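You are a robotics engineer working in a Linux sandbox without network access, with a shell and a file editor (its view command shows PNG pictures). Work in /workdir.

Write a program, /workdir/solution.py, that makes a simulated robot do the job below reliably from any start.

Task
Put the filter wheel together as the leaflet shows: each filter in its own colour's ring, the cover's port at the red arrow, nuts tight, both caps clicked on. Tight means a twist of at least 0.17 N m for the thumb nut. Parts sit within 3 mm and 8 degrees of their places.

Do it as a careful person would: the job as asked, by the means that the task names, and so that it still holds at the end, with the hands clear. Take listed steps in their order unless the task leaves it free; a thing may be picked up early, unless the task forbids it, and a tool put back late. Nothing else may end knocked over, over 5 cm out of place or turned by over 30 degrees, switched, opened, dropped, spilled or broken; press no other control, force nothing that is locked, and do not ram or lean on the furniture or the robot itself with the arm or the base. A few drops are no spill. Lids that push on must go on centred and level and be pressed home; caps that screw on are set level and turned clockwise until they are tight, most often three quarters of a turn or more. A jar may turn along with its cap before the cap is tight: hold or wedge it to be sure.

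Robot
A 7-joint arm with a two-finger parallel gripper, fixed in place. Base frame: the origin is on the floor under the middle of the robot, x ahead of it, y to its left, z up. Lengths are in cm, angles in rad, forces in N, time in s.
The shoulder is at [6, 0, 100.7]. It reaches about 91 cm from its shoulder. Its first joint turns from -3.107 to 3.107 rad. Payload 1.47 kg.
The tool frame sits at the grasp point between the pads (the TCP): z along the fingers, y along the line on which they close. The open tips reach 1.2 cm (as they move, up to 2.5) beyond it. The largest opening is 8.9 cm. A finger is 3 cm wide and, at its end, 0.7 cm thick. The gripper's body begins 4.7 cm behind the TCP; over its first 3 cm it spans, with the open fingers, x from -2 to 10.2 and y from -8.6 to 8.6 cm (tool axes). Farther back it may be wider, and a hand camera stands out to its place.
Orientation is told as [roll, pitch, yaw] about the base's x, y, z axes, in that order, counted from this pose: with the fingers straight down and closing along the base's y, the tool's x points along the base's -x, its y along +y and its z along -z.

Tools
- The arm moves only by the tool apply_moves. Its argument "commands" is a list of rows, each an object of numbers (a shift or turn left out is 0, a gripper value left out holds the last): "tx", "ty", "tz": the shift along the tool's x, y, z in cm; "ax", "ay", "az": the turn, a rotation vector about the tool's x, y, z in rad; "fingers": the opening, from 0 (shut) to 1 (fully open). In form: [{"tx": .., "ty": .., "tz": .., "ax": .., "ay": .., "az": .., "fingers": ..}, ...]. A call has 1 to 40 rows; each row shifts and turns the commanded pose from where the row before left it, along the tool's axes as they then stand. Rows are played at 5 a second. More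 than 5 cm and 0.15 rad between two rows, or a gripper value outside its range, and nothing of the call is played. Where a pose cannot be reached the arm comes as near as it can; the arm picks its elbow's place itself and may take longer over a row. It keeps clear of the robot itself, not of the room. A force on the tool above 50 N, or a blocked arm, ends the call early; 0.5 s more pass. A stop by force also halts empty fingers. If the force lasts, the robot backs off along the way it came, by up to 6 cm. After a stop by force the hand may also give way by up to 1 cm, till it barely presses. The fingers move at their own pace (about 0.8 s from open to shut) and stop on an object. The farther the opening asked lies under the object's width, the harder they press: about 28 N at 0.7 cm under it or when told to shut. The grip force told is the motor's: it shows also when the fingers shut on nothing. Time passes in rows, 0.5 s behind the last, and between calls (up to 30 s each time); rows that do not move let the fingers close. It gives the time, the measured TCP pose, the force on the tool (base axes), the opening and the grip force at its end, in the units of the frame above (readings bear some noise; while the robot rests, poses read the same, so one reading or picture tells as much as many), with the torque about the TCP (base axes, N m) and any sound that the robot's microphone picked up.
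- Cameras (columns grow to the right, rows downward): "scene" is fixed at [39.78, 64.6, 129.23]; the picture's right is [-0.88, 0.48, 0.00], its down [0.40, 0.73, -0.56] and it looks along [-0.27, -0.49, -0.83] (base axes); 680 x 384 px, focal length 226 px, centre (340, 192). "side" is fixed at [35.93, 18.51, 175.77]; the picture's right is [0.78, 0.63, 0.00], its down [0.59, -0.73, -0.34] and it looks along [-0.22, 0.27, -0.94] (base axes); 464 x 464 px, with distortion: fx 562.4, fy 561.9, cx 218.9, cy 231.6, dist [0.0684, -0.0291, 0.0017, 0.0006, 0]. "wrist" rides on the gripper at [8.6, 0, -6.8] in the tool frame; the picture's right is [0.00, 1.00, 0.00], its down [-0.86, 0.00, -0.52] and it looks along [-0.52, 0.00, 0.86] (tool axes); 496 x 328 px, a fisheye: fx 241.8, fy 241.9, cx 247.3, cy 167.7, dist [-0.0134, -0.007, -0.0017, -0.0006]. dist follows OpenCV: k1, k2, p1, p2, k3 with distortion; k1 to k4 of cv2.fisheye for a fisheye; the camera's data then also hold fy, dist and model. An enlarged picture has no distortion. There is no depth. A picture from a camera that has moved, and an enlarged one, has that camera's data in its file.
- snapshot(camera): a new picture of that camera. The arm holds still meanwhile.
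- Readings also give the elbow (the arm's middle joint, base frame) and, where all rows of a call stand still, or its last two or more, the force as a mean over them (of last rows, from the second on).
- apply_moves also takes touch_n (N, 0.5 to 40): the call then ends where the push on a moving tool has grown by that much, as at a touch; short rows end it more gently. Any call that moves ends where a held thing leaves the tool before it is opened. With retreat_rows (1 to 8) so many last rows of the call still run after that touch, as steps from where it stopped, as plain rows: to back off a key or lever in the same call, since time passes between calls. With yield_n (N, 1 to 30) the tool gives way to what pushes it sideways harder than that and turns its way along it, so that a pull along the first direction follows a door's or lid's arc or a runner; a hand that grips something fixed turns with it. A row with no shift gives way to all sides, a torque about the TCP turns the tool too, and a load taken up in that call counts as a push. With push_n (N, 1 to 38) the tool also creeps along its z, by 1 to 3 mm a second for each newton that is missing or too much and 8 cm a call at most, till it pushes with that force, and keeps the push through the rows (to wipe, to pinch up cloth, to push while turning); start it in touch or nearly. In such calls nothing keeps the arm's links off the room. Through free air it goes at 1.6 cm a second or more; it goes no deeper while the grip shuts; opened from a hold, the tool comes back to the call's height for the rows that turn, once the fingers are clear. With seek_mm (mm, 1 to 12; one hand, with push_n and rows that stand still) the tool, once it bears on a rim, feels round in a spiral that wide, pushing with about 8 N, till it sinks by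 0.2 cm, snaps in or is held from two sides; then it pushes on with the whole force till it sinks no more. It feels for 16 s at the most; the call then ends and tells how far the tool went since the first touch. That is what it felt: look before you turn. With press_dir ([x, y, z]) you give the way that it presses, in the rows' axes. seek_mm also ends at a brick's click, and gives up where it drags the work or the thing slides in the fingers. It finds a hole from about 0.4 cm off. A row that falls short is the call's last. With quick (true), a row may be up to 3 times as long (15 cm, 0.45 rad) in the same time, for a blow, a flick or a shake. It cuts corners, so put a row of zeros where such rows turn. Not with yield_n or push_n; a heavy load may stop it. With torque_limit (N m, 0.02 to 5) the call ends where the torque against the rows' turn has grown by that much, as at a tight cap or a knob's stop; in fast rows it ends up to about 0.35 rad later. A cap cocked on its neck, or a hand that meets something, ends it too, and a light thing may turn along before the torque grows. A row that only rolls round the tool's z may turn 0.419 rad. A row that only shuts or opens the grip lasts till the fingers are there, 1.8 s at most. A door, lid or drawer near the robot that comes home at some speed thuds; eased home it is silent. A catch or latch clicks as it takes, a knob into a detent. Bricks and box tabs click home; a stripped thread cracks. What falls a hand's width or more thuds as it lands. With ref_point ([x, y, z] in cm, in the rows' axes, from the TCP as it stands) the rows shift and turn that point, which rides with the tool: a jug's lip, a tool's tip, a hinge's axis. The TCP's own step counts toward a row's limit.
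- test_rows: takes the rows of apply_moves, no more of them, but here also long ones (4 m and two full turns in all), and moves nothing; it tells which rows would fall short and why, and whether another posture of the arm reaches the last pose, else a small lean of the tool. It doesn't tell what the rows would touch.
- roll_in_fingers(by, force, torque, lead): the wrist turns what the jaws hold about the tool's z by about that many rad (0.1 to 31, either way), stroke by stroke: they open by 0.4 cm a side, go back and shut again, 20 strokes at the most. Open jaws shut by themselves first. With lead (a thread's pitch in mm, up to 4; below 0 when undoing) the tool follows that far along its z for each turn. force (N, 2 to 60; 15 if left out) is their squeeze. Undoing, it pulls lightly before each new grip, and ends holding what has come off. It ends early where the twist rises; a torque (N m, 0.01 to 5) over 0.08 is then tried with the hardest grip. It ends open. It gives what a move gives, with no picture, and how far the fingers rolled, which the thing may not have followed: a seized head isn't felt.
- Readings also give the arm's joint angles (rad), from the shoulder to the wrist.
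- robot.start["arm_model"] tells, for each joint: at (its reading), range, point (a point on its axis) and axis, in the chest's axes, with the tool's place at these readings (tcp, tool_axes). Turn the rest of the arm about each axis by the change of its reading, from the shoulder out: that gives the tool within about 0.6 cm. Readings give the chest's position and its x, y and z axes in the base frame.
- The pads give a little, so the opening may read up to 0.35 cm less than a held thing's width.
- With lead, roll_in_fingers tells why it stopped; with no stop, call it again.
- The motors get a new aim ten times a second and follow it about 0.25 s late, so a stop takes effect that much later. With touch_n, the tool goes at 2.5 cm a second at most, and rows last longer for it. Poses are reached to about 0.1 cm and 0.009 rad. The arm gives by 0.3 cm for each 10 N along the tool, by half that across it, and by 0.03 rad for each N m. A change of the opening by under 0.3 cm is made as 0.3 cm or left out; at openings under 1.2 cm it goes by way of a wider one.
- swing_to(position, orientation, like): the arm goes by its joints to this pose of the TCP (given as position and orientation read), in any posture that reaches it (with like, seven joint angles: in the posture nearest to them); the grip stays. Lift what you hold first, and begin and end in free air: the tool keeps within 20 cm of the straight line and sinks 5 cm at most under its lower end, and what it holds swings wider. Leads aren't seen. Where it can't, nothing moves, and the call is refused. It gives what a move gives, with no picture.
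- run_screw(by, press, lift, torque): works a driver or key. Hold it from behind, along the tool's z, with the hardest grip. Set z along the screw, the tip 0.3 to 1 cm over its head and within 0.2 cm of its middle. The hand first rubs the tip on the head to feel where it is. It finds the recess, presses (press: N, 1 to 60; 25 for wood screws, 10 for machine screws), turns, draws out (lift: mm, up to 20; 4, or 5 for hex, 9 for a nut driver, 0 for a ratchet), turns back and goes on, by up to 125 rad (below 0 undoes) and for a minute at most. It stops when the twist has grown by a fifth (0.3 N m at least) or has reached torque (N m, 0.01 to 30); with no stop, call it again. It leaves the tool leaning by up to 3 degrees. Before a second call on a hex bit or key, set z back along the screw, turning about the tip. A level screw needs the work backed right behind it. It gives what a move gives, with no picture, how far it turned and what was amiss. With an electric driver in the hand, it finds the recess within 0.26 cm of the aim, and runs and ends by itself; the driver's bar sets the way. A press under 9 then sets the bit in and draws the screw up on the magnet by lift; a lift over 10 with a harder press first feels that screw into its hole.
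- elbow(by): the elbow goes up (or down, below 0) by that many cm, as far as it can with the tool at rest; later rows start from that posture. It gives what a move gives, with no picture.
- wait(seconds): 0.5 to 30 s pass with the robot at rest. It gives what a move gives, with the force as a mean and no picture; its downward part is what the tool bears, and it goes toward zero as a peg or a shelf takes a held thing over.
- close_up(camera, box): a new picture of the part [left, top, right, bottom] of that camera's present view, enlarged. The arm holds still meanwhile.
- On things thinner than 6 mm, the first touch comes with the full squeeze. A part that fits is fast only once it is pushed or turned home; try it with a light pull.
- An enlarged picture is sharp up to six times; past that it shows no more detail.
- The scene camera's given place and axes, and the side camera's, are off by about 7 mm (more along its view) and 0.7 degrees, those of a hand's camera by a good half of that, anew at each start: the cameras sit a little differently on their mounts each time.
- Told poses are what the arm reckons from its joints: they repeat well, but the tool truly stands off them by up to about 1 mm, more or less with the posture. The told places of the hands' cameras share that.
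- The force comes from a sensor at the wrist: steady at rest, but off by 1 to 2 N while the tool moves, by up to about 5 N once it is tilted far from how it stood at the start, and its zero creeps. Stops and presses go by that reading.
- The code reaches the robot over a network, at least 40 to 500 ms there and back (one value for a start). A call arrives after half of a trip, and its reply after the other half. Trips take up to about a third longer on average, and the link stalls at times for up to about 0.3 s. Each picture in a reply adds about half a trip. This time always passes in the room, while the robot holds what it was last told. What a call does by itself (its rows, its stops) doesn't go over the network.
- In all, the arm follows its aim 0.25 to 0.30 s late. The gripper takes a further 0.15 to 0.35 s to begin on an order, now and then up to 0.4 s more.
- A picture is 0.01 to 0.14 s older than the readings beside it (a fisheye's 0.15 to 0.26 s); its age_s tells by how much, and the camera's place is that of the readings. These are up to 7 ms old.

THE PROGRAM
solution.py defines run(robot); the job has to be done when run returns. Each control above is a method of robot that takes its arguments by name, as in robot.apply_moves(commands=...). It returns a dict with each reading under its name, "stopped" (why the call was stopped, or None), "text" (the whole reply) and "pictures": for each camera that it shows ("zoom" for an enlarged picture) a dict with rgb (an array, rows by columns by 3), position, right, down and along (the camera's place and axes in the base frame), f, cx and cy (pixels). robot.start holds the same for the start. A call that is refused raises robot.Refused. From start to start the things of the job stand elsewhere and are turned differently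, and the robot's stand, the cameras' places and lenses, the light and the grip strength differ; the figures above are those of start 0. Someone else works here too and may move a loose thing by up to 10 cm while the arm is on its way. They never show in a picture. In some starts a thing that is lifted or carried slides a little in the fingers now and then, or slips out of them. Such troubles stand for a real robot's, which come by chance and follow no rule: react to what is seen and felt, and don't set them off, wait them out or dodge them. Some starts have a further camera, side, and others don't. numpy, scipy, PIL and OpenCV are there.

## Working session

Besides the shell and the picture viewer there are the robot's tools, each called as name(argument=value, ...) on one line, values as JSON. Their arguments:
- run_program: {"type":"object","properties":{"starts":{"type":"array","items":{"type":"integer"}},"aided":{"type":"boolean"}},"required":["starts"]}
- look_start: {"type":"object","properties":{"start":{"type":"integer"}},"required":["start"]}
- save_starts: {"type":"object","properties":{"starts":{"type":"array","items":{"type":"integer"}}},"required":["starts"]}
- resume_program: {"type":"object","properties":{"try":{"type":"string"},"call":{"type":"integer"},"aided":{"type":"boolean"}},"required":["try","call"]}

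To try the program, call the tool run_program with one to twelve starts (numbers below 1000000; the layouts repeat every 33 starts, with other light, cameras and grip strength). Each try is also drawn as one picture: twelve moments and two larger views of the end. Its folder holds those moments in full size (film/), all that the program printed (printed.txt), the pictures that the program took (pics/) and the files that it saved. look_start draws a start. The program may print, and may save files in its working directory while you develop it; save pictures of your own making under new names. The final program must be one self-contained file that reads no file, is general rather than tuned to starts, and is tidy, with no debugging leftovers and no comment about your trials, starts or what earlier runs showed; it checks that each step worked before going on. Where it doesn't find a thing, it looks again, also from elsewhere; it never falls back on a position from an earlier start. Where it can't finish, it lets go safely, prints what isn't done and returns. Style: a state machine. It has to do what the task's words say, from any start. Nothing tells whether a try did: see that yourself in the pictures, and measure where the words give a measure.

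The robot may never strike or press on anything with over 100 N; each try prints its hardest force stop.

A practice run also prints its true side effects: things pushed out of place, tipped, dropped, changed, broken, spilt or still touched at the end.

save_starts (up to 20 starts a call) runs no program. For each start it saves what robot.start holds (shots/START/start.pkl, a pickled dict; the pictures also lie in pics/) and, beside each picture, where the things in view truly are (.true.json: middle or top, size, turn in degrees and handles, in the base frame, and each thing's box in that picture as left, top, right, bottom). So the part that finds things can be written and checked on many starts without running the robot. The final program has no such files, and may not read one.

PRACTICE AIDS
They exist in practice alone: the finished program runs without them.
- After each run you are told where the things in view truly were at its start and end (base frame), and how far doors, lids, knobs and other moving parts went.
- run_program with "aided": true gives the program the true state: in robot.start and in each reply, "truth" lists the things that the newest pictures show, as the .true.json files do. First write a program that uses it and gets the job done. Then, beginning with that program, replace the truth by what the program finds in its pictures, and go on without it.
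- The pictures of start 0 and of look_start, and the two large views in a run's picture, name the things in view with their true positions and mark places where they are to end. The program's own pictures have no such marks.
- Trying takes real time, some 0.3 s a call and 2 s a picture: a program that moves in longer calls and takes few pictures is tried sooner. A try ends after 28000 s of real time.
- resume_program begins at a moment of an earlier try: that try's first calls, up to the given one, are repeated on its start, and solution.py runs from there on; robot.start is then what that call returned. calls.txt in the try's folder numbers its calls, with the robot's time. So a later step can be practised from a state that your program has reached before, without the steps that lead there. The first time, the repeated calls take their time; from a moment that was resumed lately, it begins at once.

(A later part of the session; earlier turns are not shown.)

```bash
cd /workdir; cat src/50_bench*
```

```text
# --------------------------------------------------------------------- bench

class Part:
    """A part of the kit, where it last rested, and whether it is taken to be there still."""

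    def __init__(self, kind, pose, colour=None):
        self.kind, self.pose, self.colour = kind, pose, colour
        self.there, self.mounted = True, False

    @property
    def tipped(self):
        return self.pose.tilt > 0.15


class Bench:
    """What is known of the bench: its height, the parts, the leaflet, and the spots where things have stood."""

    def __init__(self):
        self.height, self.leaflet, self.parts, self.spots = None, None, [], []

    def all(self, kind):
        return [part for part in self.parts if part.kind is kind]

    def the(self, kind):
        return self.all(kind)[0]

    @property
    def known(self):
        return [part for part in self.parts if (self.the(BASE) if part.mounted else part).there]

    @property
    def mounted(self):
        return [part for part in self.parts if part.mounted]

    def lacks(self, kind):
        return sum(part.there for part in self.all(kind)) < KIT[kind]

    def obstacles(self, *without):
        things = [(part.kind.shape, part.pose) for part in self.known if part not in without]
        return things + ([(LEAFLET, self.leaflet)] if self.leaflet else [])

    def clearance(self, points, *without):
        """For each point, how far it is from the nearest thing."""
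        room = np.full(points.shape[:-1], np.inf)
        for shape, pose in self.obstacles(*without):
            room = np.minimum(room, shape.distance(pose.inv(points)))
        return room

    @property
    def top(self):
        """The height of the highest part."""
        return max([self.height + STUD_TOP] + [part.pose.p[2] + part.kind.height for part in self.parts])

    def assembly(self):
        """The base with all that is mounted on it, as it shows from above."""
        shape = sum((part.kind.shape.at(self.the(BASE).pose.inv @ part.pose) for part in self.mounted), BASE.shape + Shape())
        shape.rows = shape.rows[~shape.hides(shape.points, 100 * UP, -0.03)]
        return shape

    def note(self, kind, pose, colour=None):
        """Keeps a part that was seen: a new one, or one that has moved."""
        loose = [part for part in self.all(kind) if not part.mounted]
        if len(self.all(kind)) < KIT[kind]:
            self.parts.append(Part(kind, pose, colour))
            self.spots.append(pose.p)
        elif loose:
            self.move(min(loose, key=lambda part: np.linalg.norm(part.colour - colour) if kind is FILTER else part.there), pose)

    def move(self, part, pose):
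        """Sets a part's pose; what is mounted goes along with the base."""
        for other in self.mounted if part.kind is BASE else ():
            other.pose = pose @ part.pose.inv @ other.pose
        part.pose, part.there = pose, True

    def shift_assembly(self, by):
        self.move(self.the(BASE), self.the(BASE).pose.shifted(by))


class Scout:
    """Finds things with the hand's camera, and takes the hand across the bench without touching them."""

    LOOKOUT_RISE = 17.0  # of the camera, above the shoulder
    HEADROOM = 2.5  # above the highest part, for the empty hand
    CARRY_HEIGHT, CARRY_MARGIN = 2.0, 1.2  # of a load, above the bench and from other things

    def __init__(self, arm, camera, bench):
        self.arm, self.camera, self.bench = arm, camera, bench
        self.first_bearing = arm.bearing(arm.tool.p)

    # ---- moving about

    def cruise_height(self, load=None):
        """The tool's height at which the fingers, or the points of its load, pass over every part."""
        hang = 2.5 if load is None else max(2.5, load[:, 2].max())
        return self.bench.top + self.HEADROOM + hang

    def detour(self, start, goal, outline):
        """Waypoints from start to goal that keep `outline` (tool's frame) off the leaflet."""
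        if self.bench.leaflet is None:
            return [start, goal]
        inner = self.arm.point(42.0, (self.arm.bearing(start.p) + self.arm.bearing(goal.p)) / 2, max(start.p[2], goal.p[2]))
        ways = [[], [Pose(start.p, goal.R)], [Pose(goal.p, start.R)], [Pose(inner, start.R), Pose(inner, goal.R)]]

        def room(poses):
            return LEAFLET.distance(self.bench.leaflet.inv(np.concatenate([pose(outline) for pose in poses]))).min()

        enough = min(3.0, room([start, goal]) - 0.1)
        return [start, *max(ways, key=lambda way: min(enough, room(self.arm.path([*way, goal], 5.0, 0.3, start)))), goal]

    def route(self, goal, load=None, start=None):
        """Waypoints to `goal`: up, across, and no further down than the cruise height."""
        ends = (pose.at_height(max(pose.p[2], self.cruise_height(load))) for pose in (start or self.arm.aim, goal))
        return self.detour(*ends, hand_outline(6.0) if load is None else np.r_[hand_outline(6.0), load])

    def low_route(self, goal, load):
        """Waypoints that carry a load close above the bench, rising only over what is in the way."""
        outline, start = np.r_[hand_outline(self.arm.opening), load], self.arm.aim
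        floor = self.bench.height + self.CARRY_HEIGHT - (load @ start.R.T)[:, 2].min()
        heights = np.arange(floor, self.cruise_height(load), 0.5)
        first, *others = self.detour(start.at_height(floor), goal.at_height(floor), outline)
        poses, needs = self.arm.path(others, 2.0, start=first), []
        for pose in poses:
            points = pose.at_height(0)(outline[(outline @ pose.R.T)[:, 2] < 8]) + heights[:, None, None] * UP
            needs.append(np.max(heights[self.bench.clearance(points).min(1) < self.CARRY_MARGIN] + 0.5, initial=floor))
        needs[0], needs[-1] = max(needs[0], start.p[2]), max(needs[-1], goal.p[2])
        hill = np.minimum(np.maximum.accumulate(needs), np.maximum.accumulate(needs[::-1])[::-1])
        index = np.arange(len(poses))
        ramps = (hill - 3.0 * np.maximum(np.abs(index[:, None] - index) - 1, 0)).max(1)
        return [pose.at_height(z) for pose, z in zip(poses, ramps)]

    def travel(self, goal, load=None, opening=None):
        self.arm.go(*self.route(goal, load), opening=opening)

    def take_posture(self):
        """High above the bench, swings the elbow to where it has room for all that follows."""
        arm, height = self.arm, self.arm.shoulder[2] + 6
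        bearing = np.clip(arm.bearing(arm.tool.p), 0.0, 1.3)
        stage = hand_down(arm.point(46.0, bearing, height), bearing - np.pi)
        drawn_in = Pose(arm.within(arm.aim.p, 60.0), arm.aim.R)
        arm.move(drawn_in, drawn_in.at_height(max(height, arm.aim.p[2])), stage)
        arm.swing(stage)

    def hover(self, point, height, yaws=(0.0,)):
        """Stands the tool over a point, at the first of the yaws (from the roll-free one) that can be reached."""
        point = self.arm.within(point + height * UP, 64.0)
        for attempt in range(2):
            for yaw in yaws:
                goal = hand_down(point, self.arm.roll_free_yaw(point) + yaw)
                if self.arm.can_reach(*self.route(goal)):
                    return self.travel(goal)
            if not attempt:
                self.take_posture()
        raise Trouble("the arm cannot get over that place")

    # ---- looking at one thing

    def fit_part(self, view, part, starts, slack, **options):
        return best_fit([view.behind(self.bench.obstacles(part))], part.kind.shape, starts, slack, **options)

    def confirm(self, part, near=False):
        """Takes a close look at where a part should rest and corrects its pose; False if it is not there.

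        The arm's reckoning of height drifts across the bench, which only a look from `near` can mend.
        """
        pose, spin = part.pose, 0 if part.kind.is_round and not part.tipped else 0.05
        view = self.camera.close(pose(part.kind.outline))
        ray = view.camera.p - pose(part.kind.middle)
        ray = ray / ray[2]
        rises, give = (np.linspace(-0.4, 0.4, 9), 0.04) if near else ((0.0,), 0.3)
        for spread, enough in (((0.0,), 0.85), ((-0.4, 0.0, 0.4), 0.62)):
            starts = [pose.shifted([x, y, 0] + rise * ray) for x in spread for y in spread for rise in rises]
            result = self.fit_part(view, part, starts, (1, 1, give, 0, 0, spin), reaches=(0.35, 0.2, 0.12, 0.08, 0.05))
            if result.support > enough:
                self.bench.move(part, result.pose if near else result.pose.shifted((pose.p - result.pose.p)[2] * ray))
                return True
        part.there = False
        return False

    # ---- searching

    def find_height(self, view):
        """Seeks the disc at all distances from the camera, which gives the bench's height."""
        rings = Shape()
        rings.rows = DISC.shape.rows[DISC.shape.points[:, 2] == DISC_TOP]
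        yaws = np.radians(np.arange(0, 60, 10))
        shapes = [rings.at(upright((0, 0, 0), yaw)) for yaw in yaws]
        score, place, index = max((locate(view, shapes, view.camera.p - drop * UP, 0.7 * drop, 0.007 * drop)[0]
                                   for drop in 28 * 1.06 ** np.arange(15)), key=lambda peak: peak[0])
        if score > 0.45:
            pose = fit([view], DISC.shape, upright(place, yaws[index]), (2, 2, 3, 0, 0, 0.2), (0.6, 0.4, 0.3, 0.2)).pose
            result = fit([self.camera.close(pose(DISC.outline))], DISC.shape, pose, (1, 1, 1, 0, 0, 0.1))
            if result.support > 0.65:
                self.bench.height = result.pose.p[2]
                self.bench.note(DISC, result.pose)

    def find_large(self, view, kind):
        """Seeks the base, the disc or the cover; the disc's yaw comes out only to a sixth of a turn."""
        shape, yaws = kind.shape, np.radians(np.arange(0, 60 if kind is DISC else 360, 6))
        if kind is BASE and self.bench.all(BASE):
            shape, yaws = self.bench.assembly(), self.bench.the(BASE).pose.yaw + np.radians(np.arange(-78, 80, 6))
        shapes = [shape.at(upright((0, 0, 0), yaw)) for yaw in yaws]
        centre = np.r_[view.camera.p[:2], self.bench.height]
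        for score, place, index in locate(view, shapes, centre, 0.75 * (view.camera.p[2] - centre[2]), 0.4, 3):
            rough = fit([view], shape, upright(place, yaws[index]), (1, 1, 0.2, 0, 0, 0.1), (0.8, 0.5, 0.3, 0.2))
            if score > 0.3 and rough.support > 0.4 and rough.count > 0.4 * len(shape.points):
                result = fit([self.camera.close(rough.pose(kind.outline))], shape, rough.pose, (1, 1, 0.2, 0, 0, 0.1))
                if result.support > 0.65:
                    return self.bench.note(kind, result.pose.at_height(centre[2]))

    def identify(self, place):
        """Takes a close look at something round, and keeps it if it is one of the small parts."""
        view = self.camera.close(place + 3 * DUST_CAP.outline).behind(self.bench.obstacles())
        starts = [Pose(place + [x, y, 0]) for x, y in ((0, 0), (0.3, 0), (-0.3, 0), (0, 0.3), (0, -0.3))]
        fits = {kind: best_fit([view], kind.shape, starts, (1, 1, 0.05, 0, 0, 0), reaches=(0.3, 0.2, 0.1)) for kind in SMALL}
        kind = max(fits, key=lambda kind: fits[kind].support * fits[kind].count ** 0.25)
        pose = fits[kind].pose.at_height(place[2])
        face = pose(0.91 * kind.radius * heading(np.linspace(0, 2 * np.pi, 60)) + kind.height * UP)
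        if fits[kind].support > 0.7 and view.sees(face).mean() > 0.8:
            self.bench.note(kind, pose, own_tint(view.colours(face)))

    def find_small(self, view):
        circles = [Shape().rim(kind.radius, 1.3, count=40) for kind in SMALL]
        centre = np.r_[view.camera.p[:2], self.bench.height]
        drop = view.camera.p[2] - centre[2]
        for score, place, _ in locate(view, circles, centre, 0.75 * drop, drop / 260, 24):
            if score > 0.5 and self.bench.clearance(place + 0.5 * UP) > 0.5 and any(map(self.bench.lacks, SMALL)):
                self.identify(place)

    def find_stray(self, view, part):
        """Seeks a small part that has left its place by its colour, however it lies and whatever it lies on."""
        bench, kind, eye = self.bench, part.kind, view.camera.p
        large = [other for other in bench.parts if not other.kind.is_round]
        centre = np.r_[eye[:2], bench.height]
        for score, place, _ in locate_colour(view, part.colour, kind.radius, centre, 0.8 * (eye - centre)[2], 6):
            sight = np.linspace(eye, place, 300)
            hit = sight[np.argmax((bench.clearance(sight) < 0) | (sight[:, 2] < bench.height + 0.01))]
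            if score > 0.08 and bench.clearance(hit, *large) > 0.2:
                pose = self.examine(kind, hit + 0.9 * (eye - hit) / (eye - hit)[2])
                if pose and bench.clearance(pose(kind.middle), *large) > 0.3:
                    colours = view.colours(pose(kind.middle + 0.9 * (kind.outline - kind.middle)))
                    bench.note(kind, pose, own_tint(colours) if len(colours) else part.colour)
            if part.there:
                return

    def examine(self, kind, middle):
        """Looks closely at what may be a small part, and then from two sides; gives its pose, if it is one."""
        def look():
            return self.camera.close(middle + Box([-1] * 3, [1] * 3).outline() * (kind.radius + 0.8))

        result, views = fit_any_way_up([look().behind(self.bench.obstacles())], kind, middle), []
        if result.support < 0.55:
            return None
        middle = result.pose(kind.middle)
        for yaw in (0.9, -0.9):
            self.hover(middle, 0.0, (yaw, 0.0))
            views.append(look().behind(self.bench.obstacles()))
        result = fit_any_way_up(views, kind, middle)
        pose = result.pose
        if kind is FILTER and pose.tilt > np.pi / 2:  # its two ends are alike
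            pose = pose @ kind.end_for_end
        if result.support > 0.65:
            return pose if pose.tilt > 0.15 else Pose(pose(kind.middle) - kind.middle)

    def find_leaflet(self, views):
        base, ring = self.bench.the(BASE).pose, heading(np.linspace(0, 2 * np.pi, 60))
        paper = np.concatenate([view.colours(base(7 * ring + BASE_TOP * UP)) for view in views])
        views = [view.behind(self.bench.obstacles()) for view in views]
        bench = np.concatenate([view.colours(base(14 * ring)) for view in views])
        score, pose = locate_leaflet(views, base.p, *(np.median(tint(colours), 0) for colours in (bench, paper)))
        if score > 1.95:
            result = fit(views, LEAFLET, pose, (1, 1, 0, 0, 0, 0.03), (0.8, 0.6, 0.4, 0.3))
            self.bench.leaflet = result.pose if result.support > 0.5 else None

    def take_stock(self, views):
        """Seeks whatever the kit still lacks in the last of the wide views, taken from where the hand stands."""
        for kind in (BASE, DISC, COVER):
            if self.bench.lacks(kind):
                self.find_large(views[-1].behind(self.bench.obstacles()), kind)
        if self.bench.leaflet is None and not self.bench.lacks(BASE):
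            self.find_leaflet(views)
        if any(len(self.bench.all(kind)) < KIT[kind] for kind in SMALL):
            self.find_small(views[-1].behind(self.bench.obstacles()))
        for part in self.bench.parts:
            if part.kind.is_round and not part.there:
                self.find_stray(views[-1], part)

    def survey(self):
        """Looks the bench over from high up, working outwards from what is known, until nothing is missing."""
        bench, arm, views = self.bench, self.arm, []
        for sweep, reach in enumerate((52.0, 59.0, 42.0)):
            bearings = [b for b in self.first_bearing + np.radians(np.arange(-150, 151, 30) + 10 * sweep) if abs(b) < 2.1]
            left = list(bearings)
            while left and (any(map(bench.lacks, KIT)) or (bench.leaflet is None and len(views) < 6)):
                seen = [arm.bearing(spot) for spot in bench.spots]
                bearing = left.pop(int(np.argmin(np.abs(np.array(left) - np.mean(seen or [self.first_bearing])))))
                if len(seen) > 8 and np.abs(np.array(seen) - bearing).min() > 0.7:
                    continue
                lookout = self.camera.over(arm.point(reach, bearing, arm.shoulder[2]), self.LOOKOUT_RISE, bearing - np.pi / 2)
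                way = Pose(arm.within(arm.aim.p, 60.0), arm.aim.R).at_height(max(arm.aim.p[2], lookout.p[2] - 4)), lookout
                if not arm.can_reach(*way):
                    continue
                arm.go(*way)
                views.append(self.camera.wide())
                if bench.height is None:
                    self.find_height(views[-1])
                    if bench.height is None:
                        continue
                    left = [b for b in bearings if b != bearing]
                self.take_stock(views)
        return not any(map(bench.lacks, KIT))

    def seek_near(self, place):
        """Seeks what is missing around a place, from three sides, and then all over the bench."""
        for yaw in (0.0, 1.6, -1.6):
            self.hover(np.r_[place[:2], self.bench.height], 26.0, (yaw, 0.0))
            self.take_stock([self.camera.wide()])
            if not any(map(self.bench.lacks, KIT)):
                return True
        return self.survey()
```

```bash
cd /workdir; sed -n 1,320p src/60_job.py
```

```text
# ----------------------------------------------------------------------- job

class Step:
    """One part and its seat.

    `seat` is the part's final pose in the frame of `host`. The part meets it `mouth` cm higher, and goes in
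    freely until it is `rest` cm short of it.
    """

    def __init__(self, name, part, host, seat, mouth, rest=0.0):
        self.name, self.part, self.host, self.seat, self.mouth, self.rest = name, part, host, seat, mouth, rest


class State(enum.Enum):
    SURVEY = enum.auto()
    READ_DISC = enum.auto()
    READ_BASE = enum.auto()
    APPROACH = enum.auto()
    GRASP = enum.auto()
    BRING_NEARER = enum.auto()
    TURN_OVER = enum.auto()
    CARRY = enum.auto()
    ALIGN = enum.auto()
    INSERT = enum.auto()
    PRESS = enum.auto()
    TAMP = enum.auto()
    START_NUT = enum.auto()
    TIGHTEN = enum.auto()
    CHECK = enum.auto()
    FINISH_STEP = enum.auto()
    RECOVER = enum.auto()
    SEARCH = enum.auto()
    RETIRE = enum.auto()
    DONE = enum.auto()


def yellowness(colours):
    return tint(colours) @ [0.5, 0.87]


class Job:
    """The state machine. Each state is the method of its name, which returns the next state or raises Trouble."""

    ATTEMPTS = 12  # setbacks in one step before giving up
    TOUCH = 5.0  # N
    UPRIGHT_REACH = 69.5  # from the shoulder, with the fingers straight down
    MOST_LEAN = 1.26  # at which the wrist still clears the bench
    GIVE = 0.015  # cm for each N across the tool
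    NUT_PITCH = 0.1
    NUT_TWISTS = (0.25, 0.215, 0.185)  # N m; the lower ones are for a grip that slips at the higher

    def __init__(self, robot):
        self.robot, self.arm, self.bench = robot, Arm(robot), Bench()
        self.camera = Camera(self.arm)
        self.scout = Scout(self.arm, self.camera, self.bench)
        self.state, self.steps, self.ring_colours = State.SURVEY, None, None
        self.take = None  # the tool's pose for the grip, in the part's frame
        self.hold = None  # the held part's pose in the tool's frame
        self.place_yaw, self.after_grasp = 0.0, State.CARRY
        self.setbacks = self.misses = 0
        self.tamped = self.base_in_doubt = False

    def run(self):
        while self.state is not State.DONE:
            try:
                self.state = getattr(self, self.state.name.lower())()
            except (Trouble, self.robot.Refused) as trouble:
                print(f"{self.step.name if self.steps else 'looking round'}: {trouble}")
                self.base_in_doubt |= State.ALIGN.value <= self.state.value <= State.CHECK.value
                self.state = State.DONE if self.state is State.RETIRE else self.set_back(State.RECOVER)
        left = ["all of it"] if self.steps is None else [step.name for step in self.steps]
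        print("Not done: " + ", ".join(left) if left else "The filter wheel is put together.")

    def set_back(self, state):
        self.setbacks += 1
        return state if self.setbacks < self.ATTEMPTS else State.RETIRE

    @property
    def step(self):
        return self.steps[0]

    @property
    def part(self):
        return self.step.part

    @property
    def kind(self):
        return self.part.kind

    @property
    def seat(self):
        return upright(self.step.host.pose(self.step.seat.p), self.step.host.pose.yaw + self.step.seat.yaw)

    # ---- getting to know the kit

    def survey(self):
        arm = self.arm
        self.scout.take_posture()
        for yaw in (0.0, 1.0, -1.0):
            arm.go(hand_down(arm.aim.p, hand_yaw(arm.aim) + yaw), opening=4.4)
            if calibrate_on_fingers(self.camera.close(arm.tool(finger_edges(arm.opening).points)), arm.opening):
                break
        if not self.scout.survey():
            print("Not found: " + ", ".join(kind.name for kind in KIT if self.bench.lacks(kind)))
            return State.RETIRE
        return State.READ_DISC

    def visit(self, part, height, yaws=(0.0, 1.0, -1.0)):
        """Stands over a part and confirms it there, seeking it first if it has moved."""
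        for _ in range(3):
            self.scout.hover(part.pose.p, height, yaws)
            if self.scout.confirm(part):
                return
            if not self.scout.seek_near(part.pose.p):
                break
        raise Trouble(f"the {part.kind.name} is not to be found")

    def circle_disc(self):
        """Turns the hand over the disc; gives the views that show it, and its pose in each."""
        disc, views, poses = self.bench.the(DISC), [], []
        self.visit(disc, 0.0)
        middle = hand_yaw(self.arm.aim)
        starts = [disc.pose.shifted([x, y, 0]) for x, y in itertools.product((-0.7, -0.35, 0, 0.35, 0.7), repeat=2)]
        for yaw in (-1.7, 0.0, 1.7):
            self.scout.travel(hand_down(disc.pose.p, middle + yaw))
            view = self.camera.close(disc.pose(DISC.outline)).behind(self.bench.obstacles(disc))
            result = best_fit([view], DISC.shape, starts, (1, 1, 1, 0.02, 0.02, 0.1), reaches=(0.35, 0.2, 0.1))
            if result.support > 0.6:
                views.append(view)
                poses.append(result.pose)
        if len(views) < 2:
            raise Trouble("the disc is not where it was")
        return views, poses

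    def read_disc(self):
        """Views of the disc from three sides calibrate the camera and show the pin hole and the rings' colours."""
        disc, (views, poses) = self.bench.the(DISC), self.circle_disc()
        result = calibrate_on_part(views, DISC.shape, poses)
        if result.support < 0.7:
            raise Trouble("the views of the disc do not agree")
        self.bench.height = result.pose.p[2]
        disc.pose = self.turn_to_pin_hole(views, upright(result.pose.p, result.pose.yaw))
        for part in self.bench.parts:
            part.pose = part.pose.at_height(self.bench.height)
        paint = 1.73 * heading(np.linspace(0, 2 * np.pi, 40)) + DISC_TOP * UP
        self.ring_colours = [own_tint(np.concatenate([view.colours(disc.pose(paint + centre)) for view in views]))
                             for centre in RING_RADIUS * heading(RING_ANGLES)]
        return State.READ_BASE

    @staticmethod
    def turn_to_pin_hole(views, pose):
        """Of the six poses that fit the disc's rings, the one that fits the brass ring too."""
        brass = 0.38 * heading(np.linspace(0, 2 * np.pi, 24)) + [PIN_RADIUS, 0, DISC_TOP]
        views = [view.behind([(Shape(DISC.shape.solids[1]), pose)]) for view in views]
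        poses = [pose @ upright((0, 0, 0), angle) for angle in SIXTHS]
        scores = [yellowness(np.concatenate([view.colours(pose(brass)) for view in views])).sum() / (24 * len(views)) for pose in poses]
        if max(scores) < np.median(scores) + 0.1:
            raise Trouble("the disc's brass ring does not show")
        return poses[int(np.argmax(scores))]

    def read_base(self):
        """Finds the red arrow and the drive pin, and lays down the steps in the leaflet's order."""
        bench, base = self.bench, self.bench.the(BASE)
        arrow = np.array([(x, y, BASE_TOP) for x in (-0.15, 0, 0.15) for y in (-7.5, -7.3, -7.1)])
        pins = PIN_RADIUS * heading(SIXTHS) + (PLATE_TOP + np.linspace(0.2, 1.0, 5))[:, None, None] * UP
        arrow_scores = pin_scores = 0
        for yaw in (0.8, -0.8):
            self.visit(base, 19.0, (yaw, -yaw, 0.0))
            view = self.camera.close(base.pose(BASE.outline))
            arrow_scores += np.array([tint(view.colours(base.pose(arrow * [1, side, 1])))[:, 0].sum() for side in (1, -1)])
            view = self.camera.close(base.pose(1.5 * DUST_CAP.outline + PLATE_TOP * UP))
            pin_scores += yellowness(view.sample(view.pixels(base.pose(pins)))).mean(0)
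        if pin_scores.max() < np.median(pin_scores) + 0.15 or abs(arrow_scores[0] - arrow_scores[1]) < 0.5:
            raise Trouble("the base's drive pin or red arrow does not show")
        pin = SIXTHS[pin_scores.argmax()]
        if arrow_scores[1] > arrow_scores[0]:
            base.pose, pin = base.pose @ upright((0, 0, 0), np.pi), pin + np.pi

        disc, cover, filters = bench.the(DISC), bench.the(COVER), bench.all(FILTER)
        _, order = linear_sum_assignment([[np.linalg.norm(part.colour - ring) for part in filters] for ring in self.ring_colours])
        self.steps = [Step("disc onto the shaft", disc, base, upright(PLATE_TOP * UP, pin), SHAFT_TOP - PLATE_TOP),
                      Step("shaft cap", bench.the(SHAFT_CAP), disc, Pose(HUB_TOP * UP), 0.94, 0.24)]
        self.steps += [Step(f"filter {number + 1}", filters[index], disc, Pose(RING_RADIUS * heading(angle) + POCKET_FLOOR * UP), 0.52, 0.05)
                       for number, (index, angle) in enumerate(zip(order, RING_ANGLES))]
        self.steps += [Step("cover", cover, base, Pose(BASE_TOP * UP), 2.1)]
        self.steps += [Step(f"thumb nut {number + 1}", nut, base, Pose((x, 0, BASE_TOP + COVER_TOP)), 0.9, 0.66)
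                       for number, (nut, x) in enumerate(zip(bench.all(NUT), (POST_X, -POST_X)))]
        self.steps += [Step("dust cap", bench.the(DUST_CAP), cover, Pose(PORT + (PORT_TOP - 0.94) * UP), 0.94, 0.14)]
        self.setbacks = 0
        return State.APPROACH

    # ---- fetching a part

    def gripping(self, pose, yaw, lean=0.0):
        """The tool's pose that grips the part when that stands at `pose`; a leaning hand uses its fingers' lower corner."""
        kind, axes = self.kind, hand_down(pose.p, yaw, lean).R
        if not lean:
            return Pose(pose(kind.grip) + tip_depth(kind.width) * UP, axes)
        grip = 0.2 * UP if kind.is_round else kind.grip
        return Pose(pose(grip) + 0.5 * np.sin(lean) * UP, axes) @ Pose((1.0, 0, -tip_depth(kind.width)))

    def gripping_tipped(self, yaw, lean):
        """The grip on a tipped part, at the fingers' rear edge; it leans back only as far as leaves the pads enough to hold."""
        kind, pose, tips = self.kind, self.part.pose, tip_depth(self.kind.width)
        middle, outline = pose(kind.middle), pose(kind.outline)
        grip = hand_down(middle, yaw, lean) @ Pose((1.4 - ((outline - middle) @ heading(yaw)).max(), 0, 0.6 - tips))
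        grip = grip.raised(max(0, outline[:, 2].min() + 0.15 - grip(hand_outline(kind.width))[:, 2].min()))
        on_pads = np.mean(grip.inv(pose(kind.core))[:, 2] < tips - 0.3)
        return grip if on_pads > 0.4 or lean >= 0 else self.gripping_tipped(yaw, lean + 0.05)

    def awkwardness(self, grips, opening):
        """For each of the tool's poses at one place, how close it comes to other things or to the wrist's limit."""
        outline, middle = hand_outline(opening), self.arm.roll_free_yaw(grips[0].p)
        room = self.bench.clearance(np.array([grip.raised(0.6)(outline) for grip in grips]), self.part).min(1)
        rolls = np.abs([wrap(hand_yaw(grip) - middle) for grip in grips])
        return 12 * np.maximum(0.7 - room, 0) ** 2 + np.maximum(rolls - 1.3, 0) ** 2

    def upright_grips(self):
        """Ways to take the part and to seat it, the best first: the grip, and the hand's yaw at the seat."""
        kind, pose, seat = self.kind, self.part.pose, self.seat
        turns = np.radians(np.arange(0, 360, 10))
        take_yaws, place_yaws = pose.yaw + turns, seat.yaw + turns
        grips = [self.gripping(pose, yaw) for yaw in take_yaws]
        take = self.awkwardness(grips, kind.width + 1.2)
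        place = self.awkwardness([self.gripping(seat, yaw) for yaw in place_yaws], kind.width + 0.7)
        if kind is NUT:
            place = 2 * wrap(place_yaws - self.arm.roll_free_yaw(seat.p) - 2.0) ** 2  # leaves room to start the nut
        if kind is COVER:
            take = take + 12 * np.sin(turns) ** 2  # jaws that close towards its middle keep it level
        costs = take[:, None] + place + 0.05 * np.abs(wrap(take_yaws[:, None] - place_yaws))
        if not kind.is_round:
            costs = costs + 1e3 * (1 - np.eye(len(turns)))
        for _ in range(5):
            i, j = np.unravel_index(costs.argmin(), costs.shape)
            yield grips[i], place_yaws[j]
            costs = costs + 3 * (np.abs(wrap(turns - turns[i])) < 0.5)[:, None] + 3 * (np.abs(wrap(turns - turns[j])) < 0.5)

    def leaning_grips(self):
        """Ways to take a far part with the hand leaning outwards, the least lean first."""
        pose, turns = self.part.pose, np.radians(np.arange(-40, 41, 10))
        for lean in (0.2, 0.35, 0.5, 0.65, 0.8):
            grips = [self.gripping(pose, yaw, lean) for yaw in self.arm.bearing(pose.p) - np.pi + turns]
            yield grips[np.argmin(self.awkwardness(grips, self.kind.width + 1.2) + 2 * turns ** 2)], None

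    def righting_grips(self):
        """Ways to take a tipped part, best with its top towards the camera: laying the hand over then raises that."""
        pose = self.part.pose
        turns = np.radians(np.arange(0, 360, 15 if pose.tilt > 2.8 else 180))
        wrong_way = (turns == np.pi) * (pose.tilt < 2.8 and self.kind is not FILTER)
        for lean in (-0.3, 0.0, 0.3, 0.6):
            grips = [self.gripping_tipped(yaw, lean) for yaw in np.arctan2(-pose.R[1, 2], -pose.R[0, 2]) + turns]
            costs = self.awkwardness(grips, self.kind.width + 1.2) + 4 * wrong_way
            yield from ((grips[index], None) for index in np.argsort(costs)[:2] if costs[index] < 10)

    def plan(self):
        """Chooses a grip from which the arm can go on to the seat, or else stand the part up or bring it nearer."""
        arm, route, pose = self.arm, self.scout.route, self.part.pose
        grips, self.after_grasp = self.upright_grips, State.CARRY
        if self.part.tipped:
            grips, self.after_grasp = self.righting_grips, State.TURN_OVER
        elif arm.reach(pose(self.kind.grip)) > self.UPRIGHT_REACH:
            grips, self.after_grasp = self.leaning_grips, State.BRING_NEARER
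        for attempt in range(2):
            for grip, self.place_yaw in grips():
                onward = [grip.shifted(1.5 * heading(arm.bearing(grip.p)))]
                if self.after_grasp is State.CARRY:
                    goal = self.gripping(self.seat, self.place_yaw)
                    onward = [*route(goal, (grip.inv @ pose)(self.kind.outline), grip), goal]
                if arm.can_reach(*route(grip), grip, *onward):
                    self.take = pose.inv @ grip
                    return grip
            if not attempt:
                self.scout.take_posture()
        raise Trouble("no way to reach both the part and its seat")

    def approach(self):
        if not self.part.there:
            return State.SEARCH
        self.scout.travel(self.plan(), opening=self.kind.width + 1.2)
        if not self.scout.confirm(self.part):
            raise Trouble("the part is not where it was")
        return State.GRASP

    def holding(self):
        return self.arm.reading["grasp_force"] > 5 and -0.35 < self.arm.opening - self.kind.width < 0.25

    def check_hold(self):
        if not self.holding():
            self.hold, self.part.pose = None, self.part.pose.shifted((self.arm.tool.p - self.part.pose.p) * [1, 1, 0])
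            raise Trouble("the part has slipped out of the fingers")

    def grasp(self):
        """Lowers the fingers round the part, looks once more, shuts them, and lifts it a little."""
        arm, part = self.arm, self.part
        grip = part.pose @ self.take
        arm.go(grip.at_height(arm.aim.p[2]), grip.raised(0.7), touch_n=self.TOUCH, step=0.5)
        if not self.scout.confirm(part, near=True):
            raise Trouble("the part is not where it was")
        grip = part.pose @ self.take
        arm.move(grip.at_height(arm.aim.p[2]), grip, touch_n=self.TOUCH, step=0.2, still=3)
        if arm.tool.p[2] > grip.p[2] + 0.3:
            raise Trouble("the fingers met something on the way down")
        arm.set_fingers(self.kind.width - 1.0)
        if not self.holding():
            raise Trouble("the fingers did not close on the part")
        self.hold = arm.tool.inv @ part.pose
        self.hold.p[1] -= self.hold(self.kind.grip)[1]
        part.there, self.misses, self.tamped = False, 0, False
        if not self.lift(1.0) and np.linalg.norm(self.seat.inv(part.pose.p)[:2]) < 0.4:
            return self.leave_on_seat()
        return self.after_grasp

    def lift(self, by):
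        """Lifts the held part gently; False if something holds it down."""
        lifted = self.arm.move(self.arm.aim.raised(by), touch_n=self.TOUCH + 2, step=0.25)
        self.check_hold()
        return lifted

    def leave_on_seat(self):
        """Lets go of a part that is fast on its seat already."""
```

```bash
cd /workdir; sed -n 320,610p src/60_job.py
```

```text
        """Lets go of a part that is fast on its seat already."""
        self.let_go(self.seat.raised(self.lift_of_part()))
        return State.TIGHTEN if self.kind is NUT else State.TAMP if self.kind.is_round else State.CHECK

    def let_go(self, pose):
        self.arm.set_fingers(self.kind.width + 0.7)
        self.bench.move(self.part, pose)
        self.hold = None

    def free_spots(self, lean):
        """The tool's poses that set the held part on the bench, the nearest free ones within easy reach first."""
        arm, bench, grip = self.arm, self.bench, self.hold(self.kind.grip)
        outline = np.r_[hand_outline(self.kind.width + 1.2), self.hold(self.kind.outline)]
        leans_out = lean is None and self.after_grasp is State.BRING_NEARER
        bulk = np.r_[outline, Box((-13, -5, -30), (0, 5, -19)).outline()] if leans_out else outline  # the wrist hangs low
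        here, goals, costs = arm.aim(grip), [], []
        for place in np.concatenate([np.linspace(here, spot, 9)[1:] for spot in bench.spots] + [[here]]):
            sideways = [hand_down(place, arm.bearing(place) + side, lean or 0.0) for side in (-np.pi / 2, np.pi / 2)]
            for hand in [Pose(place, arm.aim.R)] if lean is None else sideways:
                goal = hand @ Pose(-grip)
                goals.append(goal.raised(bench.height - goal(outline)[:, 2].min()))
                cramped = max(0, 2.0 - bench.clearance(goals[-1](bulk)).min())
                far = max(0, arm.reach(place) - self.UPRIGHT_REACH + (3 if lean is None else 11))
                costs.append(np.linalg.norm((place - here)[:2]) + 30 * (cramped + far) + 2 * np.linalg.norm(hand.R - arm.aim.R))
        return [goals[index] for index in np.argsort(costs)]

    def set_down(self, route, lean=None):
        """Sets the held part on a free spot, with the hand as it is or laid over to one side by `lean`."""
        arm, load = self.arm, self.hold(self.kind.outline)
        for goal in self.free_spots(lean)[:60:4]:
            way = route(goal, load)
            if arm.can_reach(*way, goal):
                break
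        else:
            raise Trouble("no free spot can be reached")
        arrived = arm.move(*way, step=2.0)
        self.check_hold()
        if not arrived:
            raise Trouble("the way to a free spot was cut short")
        arm.move(goal.at_height(arm.aim.p[2]), goal.raised(-1.2), touch_n=self.TOUCH - 1, step=0.3)
        self.check_hold()
        pose, stands = goal @ self.hold, not self.part.tipped
        self.let_go(upright(pose.p, pose.yaw).at_height(self.bench.height))
        self.part.there = stands

    def bring_nearer(self):
        self.set_down(self.scout.low_route)
        return self.set_back(State.APPROACH)

    def turn_over(self):
        """Sets a tipped part down turned towards upright, by a quarter turn at the most."""
        lean = np.arctan2(self.hold.R[0, 2], -self.hold.R[2, 2])
        self.set_down(self.scout.low_route, lean if -0.6 < lean < self.MOST_LEAN else self.MOST_LEAN)
        return self.set_back(State.RECOVER)

    def carry(self):
        route = self.scout.low_route(self.seating(self.step.mouth + 2.5), self.hold(self.kind.outline))
        arrived = self.arm.move(*route, step=2.1, still=3)
        self.check_hold()
        if not arrived:
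            raise Trouble("the way to the seat was cut short")
        return State.ALIGN

    # ---- seating it

    def seating(self, lift):
        """The tool's pose that holds the part upright, `lift` cm above its seat."""
        seat = self.seat
        if self.kind.is_round:
            seat = upright(seat.p, (hand_down(seat.p, self.place_yaw) @ self.hold).yaw)
        return seat.raised(lift) @ self.hold.inv

    def lift_of_part(self):
        """How far the held part is above its final place."""
        return self.seat.inv((self.arm.tool @ self.hold).p)[2]

    def measure_hold(self, view):
        """Finds how the part sits in the fingers, where it may have slid or turned."""
        kind, tool, free = self.kind, view.tool, not self.kind.is_round
        result = fit([view], kind.shape, tool @ self.hold, (0.03, 0.02, 0.08, 0.004, 0.004, 0.01 * free), (0.12, 0.08, 0.05), frame=tool.R)
        if result.support < 0.85:
            middle = Pose(self.hold(kind.grip))
            slides = itertools.product((-0.6, -0.3, 0, 0.3, 0.6), (-0.6, -0.3, 0, 0.3, 0.6, 0.9), (-0.1, 0, 0.1) if free else (0,))
            starts = [tool @ middle @ Pose((x, 0, z), turn(yaw * UP)) @ middle.inv @ self.hold for x, z, yaw in slides]
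            slid = best_fit([view], kind.shape, starts, (0.3, 0.03 + 0.4 * free, 0.3, 0.004 + 0.02 * free, 0.05, 0.05 * free),
                            reaches=(0.25, 0.15, 0.08, 0.05), frame=tool.R)
            result = slid if slid.support > result.support + 0.08 else result
        if result.support < 0.55:
            raise Trouble("it cannot be seen how the part sits in the fingers")
        self.hold = tool.inv @ result.pose

    def measure_seat(self, view):
        """Corrects the place of the assembly by what shows of it round the seat."""
        view = view.behind([(self.kind.shape, view.tool @ self.hold)])
        mark = self.bench.the(COVER) if self.kind is NUT else self.bench.the(DISC) if self.kind is COVER else self.step.host
        slack = (0.2, 0.2, 0.06, 0, 0, 0.03 if mark.kind is DISC else 0.002)
        result = self.scout.fit_part(view, mark, [mark.pose], slack, reaches=(0.25, 0.15, 0.08, 0.05))
        if result.count <= 30:
            return
        if result.support < 0.45:
            raise Trouble("the seat is not where it was")
        off = result.pose.p - mark.pose.p
        if self.kind is NUT:  # the cover has play on the studs, so only a larger miss tells of them
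            off = unit(off) * max(0, np.linalg.norm(off) - 0.25)
        self.bench.shift_assembly(off)
        mark.pose = Pose(mark.pose.p, result.pose.R)

    def align(self):
        """Looks at the part and its seat together, and again from nearer, bringing the one straight above the other."""
        for lift, within in ((self.step.mouth + 1.2, 0.16), (self.step.mouth + 0.3, 0.05)):
            around = self.seat(self.kind.outline * [1.2, 1.2, 0] + 1.5 * unit(self.kind.outline * [1, 1, 0]))
            view = self.camera.close(np.r_[(self.arm.tool @ self.hold)(self.kind.outline), around])
            self.measure_hold(view)
            self.measure_seat(view)
            goal = self.seating(lift)
            try:
                self.arm.go(goal.at_height(max(goal.p[2], self.arm.aim.p[2])), goal, within=within, touch_n=self.TOUCH, step=0.5)
            finally:
                self.check_hold()
        return State.INSERT

    def insert(self):
        arm, step, rest = self.arm, self.step, self.step.rest
        if self.kind is FILTER:
            rest = max(rest, step.mouth - (self.hold.p[2] - tip_depth(arm.opening)))  # the fingertips meet the disc
            if rest > step.mouth - 0.15:
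                raise Trouble("the filter sits too high in the fingers")
        deep_enough = rest + min(0.22 if self.kind.is_round else 0.4, 0.6 * (step.mouth - rest))
        for push in (self.TOUCH + 3 * (not self.kind.is_round), self.TOUCH + 3):  # a chamfer may brake it once
            arm.move(self.seating(rest - 0.35), touch_n=push, step=0.15)
            if self.kind is NUT or not self.holding() or self.lift_of_part() <= deep_enough:
                break
        if self.misses and self.holding() and (self.kind is NUT or self.lift_of_part() > deep_enough):
            arm.note(self.robot.apply_moves(commands=[{"tz": 0.0}] * 5, push_n=8, seek_mm=3))
        self.check_hold()
        if self.kind is NUT and self.lift_of_part() < step.mouth + 0.3:
            return State.START_NUT
        if self.lift_of_part() > deep_enough + 0.05 * self.misses:
            return self.try_again("the part does not go in")
        if self.kind in (SHAFT_CAP, DUST_CAP):
            return State.PRESS
        self.let_go(self.seat)
        return State.CHECK

    def try_again(self, reason):
        self.misses += 1
        if not self.lift(max(0.3, self.step.mouth + 2.5 - self.lift_of_part())):
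            return self.leave_on_seat()
        self.arm.go(self.arm.aim)
        if self.misses > 2:
            raise Trouble(reason)
        return State.ALIGN

    def press(self):
        """Pushes a cap home while holding it, and listens for its click."""
        self.arm.move(self.arm.aim.raised(-1.0), touch_n=15, step=0.12)
        clicked = any(sound in str(self.arm.reading.get("heard")) for sound in ("snap", "click"))
        self.let_go(self.seat)
        return State.CHECK if clicked else State.TAMP

    def tamp(self):
        """Presses a part home from above, with the shut fingertips."""
        arm = self.arm
        top = hand_down(self.seat.p + (self.kind.height + tip_depth(0.0)) * UP, self.place_yaw)
        above = max(arm.aim.p[2], top.p[2] + 2.0)
        arm.go(arm.aim.at_height(above), top.at_height(above), top.raised(2.0), step=1.0)
        arm.set_fingers(0.0)
        arm.move(top.raised(-1.3), touch_n=8 if self.kind is FILTER else 28, step=0.15)
        arm.go(top.raised(1.0), step=1.0)
        arm.set_fingers(self.kind.width + 0.7)
        self.tamped = True
        return State.CHECK

    def start_nut(self):
        """Turns the nut onto its stud without letting go, and makes sure by a light pull that it has caught."""
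        arm, ease = self.arm, -0.06 * UP
        for _ in range(3):
            start = arm.aim.shifted(ease)
            axis = Pose((start @ self.hold).p)
            arm.move(*(axis @ upright(-angle / (2 * np.pi) * self.NUT_PITCH * UP, -angle) @ axis.inv @ start
                       for angle in np.arange(0, 1.41, 0.139)), still=3)
            ease = arm.force * [1, 1, 0] * self.GIVE
        arm.move(arm.aim.shifted(ease))
        if arm.move(arm.aim.raised(1.0), touch_n=4 + float(np.clip(arm.force[2], 0, 4)), step=0.08):
            return self.try_again("the nut does not catch its thread")
        self.check_hold()
        self.step.seat.p[:2] = self.step.host.pose.inv((arm.tool @ self.hold).p)[:2]  # the nut shows where the stud is
        return self.leave_on_seat()

    def tighten(self):
        """Rolls the nut down until the twist rises twice running."""
        arm, twists, stops = self.arm, list(self.NUT_TWISTS), 0
        for _ in range(10):
            arm.go(arm.aim)
            pose = self.find_on_seat(0.02)
            lift = self.seat.inv(pose.p)[2]
            if stops == 2:
                if lift > 0.3:
                    raise Trouble("the nut jams on its way down")
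                return State.FINISH_STEP
            grip = self.gripping(upright(pose.p), hand_yaw(arm.aim))
            arm.go(grip.at_height(max(grip.p[2], arm.aim.p[2])), grip, within=0.07, step=1.0)
            by = np.clip(2 * np.pi * lift / self.NUT_PITCH + 5, 7, 31)
            arm.note(self.robot.roll_in_fingers(by=float(by), force=15, torque=twists[0], lead=10 * self.NUT_PITCH))
            stops = stops + 1 if "twist" in str(arm.reading["stopped"]) else 0
            if not stops and lift < 0.14 and len(twists) > 1:
                twists.pop(0)
        raise Trouble("the nut does not get tight")

    def find_on_seat(self, lean):
        """Looks for the part on or above its seat, if need be from other sides too, and gives its pose."""
        seat, kind, mouth = self.seat, self.kind, self.step.mouth
        for look in range(3):
            if look:
                self.scout.hover(seat.p, 0.0, (0.8 * (-1) ** look, 0.0))
            view = self.camera.close(np.r_[seat(kind.outline), seat.raised(mouth)(kind.outline)])
            for spread, play, enough in (((0.0,), 0.06, 0.8), ((-0.25, 0.0, 0.25), 0.15, 0.6)):
                starts = [seat.shifted(shift) for shift in itertools.product(spread, spread, np.arange(0, mouth + 0.1, 0.25))]
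                slack = (play, play, 0.3, lean, lean, 0 if kind.is_round else 0.05)
                result = self.scout.fit_part(view, self.part, starts, slack, reaches=(0.2, 0.12, 0.08, 0.05))
                if result.support > enough:
                    self.bench.move(self.part, result.pose)
                    return result.pose
        self.part.pose, self.part.there = seat, False
        raise Trouble("the part is not on its seat")

    def check(self):
        """Lifts the hand off the part and sees whether that sits in its place."""
        self.arm.go(self.arm.aim.at_height(self.gripping(self.seat, 0.0).p[2] + 3.0), step=1.0)
        off = self.seat.inv @ self.find_on_seat(0.04)
        may_tamp = self.kind.is_round and not self.tamped
        if may_tamp and (off.p[2] > 0.18 or off.tilt > 0.06):
            return State.TAMP
        if np.linalg.norm(off.p[:2]) > 0.25 or off.p[2] > 0.3 or off.tilt > 0.1 or (not self.kind.is_round and abs(off.yaw) > 0.08):
            raise Trouble("the part does not sit right")
        return State.FINISH_STEP

    def finish_step(self):
        self.part.pose = upright(self.part.pose.p, self.part.pose.yaw).at_height(self.seat.p[2])
        self.part.mounted, self.setbacks = True, 0
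        self.steps.pop(0)
        return State.APPROACH if self.steps else State.RETIRE

    # ---- troubles and the end

    def clear_hand(self):
        """Puts back what the hand holds, and lifts it above all the parts."""
        if self.hold is not None and self.holding():
            if self.lift(1.5):
                self.set_down(self.scout.route)
            else:
                self.let_go(self.arm.tool @ self.hold)
        self.hold = None
        if self.steps and self.arm.asked_opening < self.kind.width:
            self.arm.set_fingers(self.kind.width + 1.2)
        if self.bench.height is not None:
            self.arm.go(self.arm.aim.at_height(max(self.arm.aim.p[2], self.scout.cruise_height())), step=2.0)

    def recover(self):
        self.clear_hand()
        if self.steps is None:
            return State.SURVEY
        if self.base_in_doubt:
            base = self.bench.the(BASE)
            self.scout.hover(base.pose.p, 19.0, (0.0, 1.0, -1.0))
            if not self.scout.confirm(base):
                self.scout.seek_near(base.pose.p)
            base.there, self.base_in_doubt = True, False  # if it is not made out, something lies on it
        return State.APPROACH

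    def search(self):
        part = self.part
        if not self.scout.seek_near(part.pose.p) and not part.there:
            raise Trouble("the part is not to be found")
        if part.kind is DISC:
            try:
                part.pose = self.turn_to_pin_hole(self.circle_disc()[0], part.pose)
            except Trouble:
                part.there = False
                raise
        return State.APPROACH

    def retire(self):
        self.clear_hand()
        self.arm.go(Pose(self.arm.within(self.arm.aim.p, 60.0), self.arm.aim.R).raised(6.0))
        return State.DONE


def run(robot):
    Job(robot).run()
```

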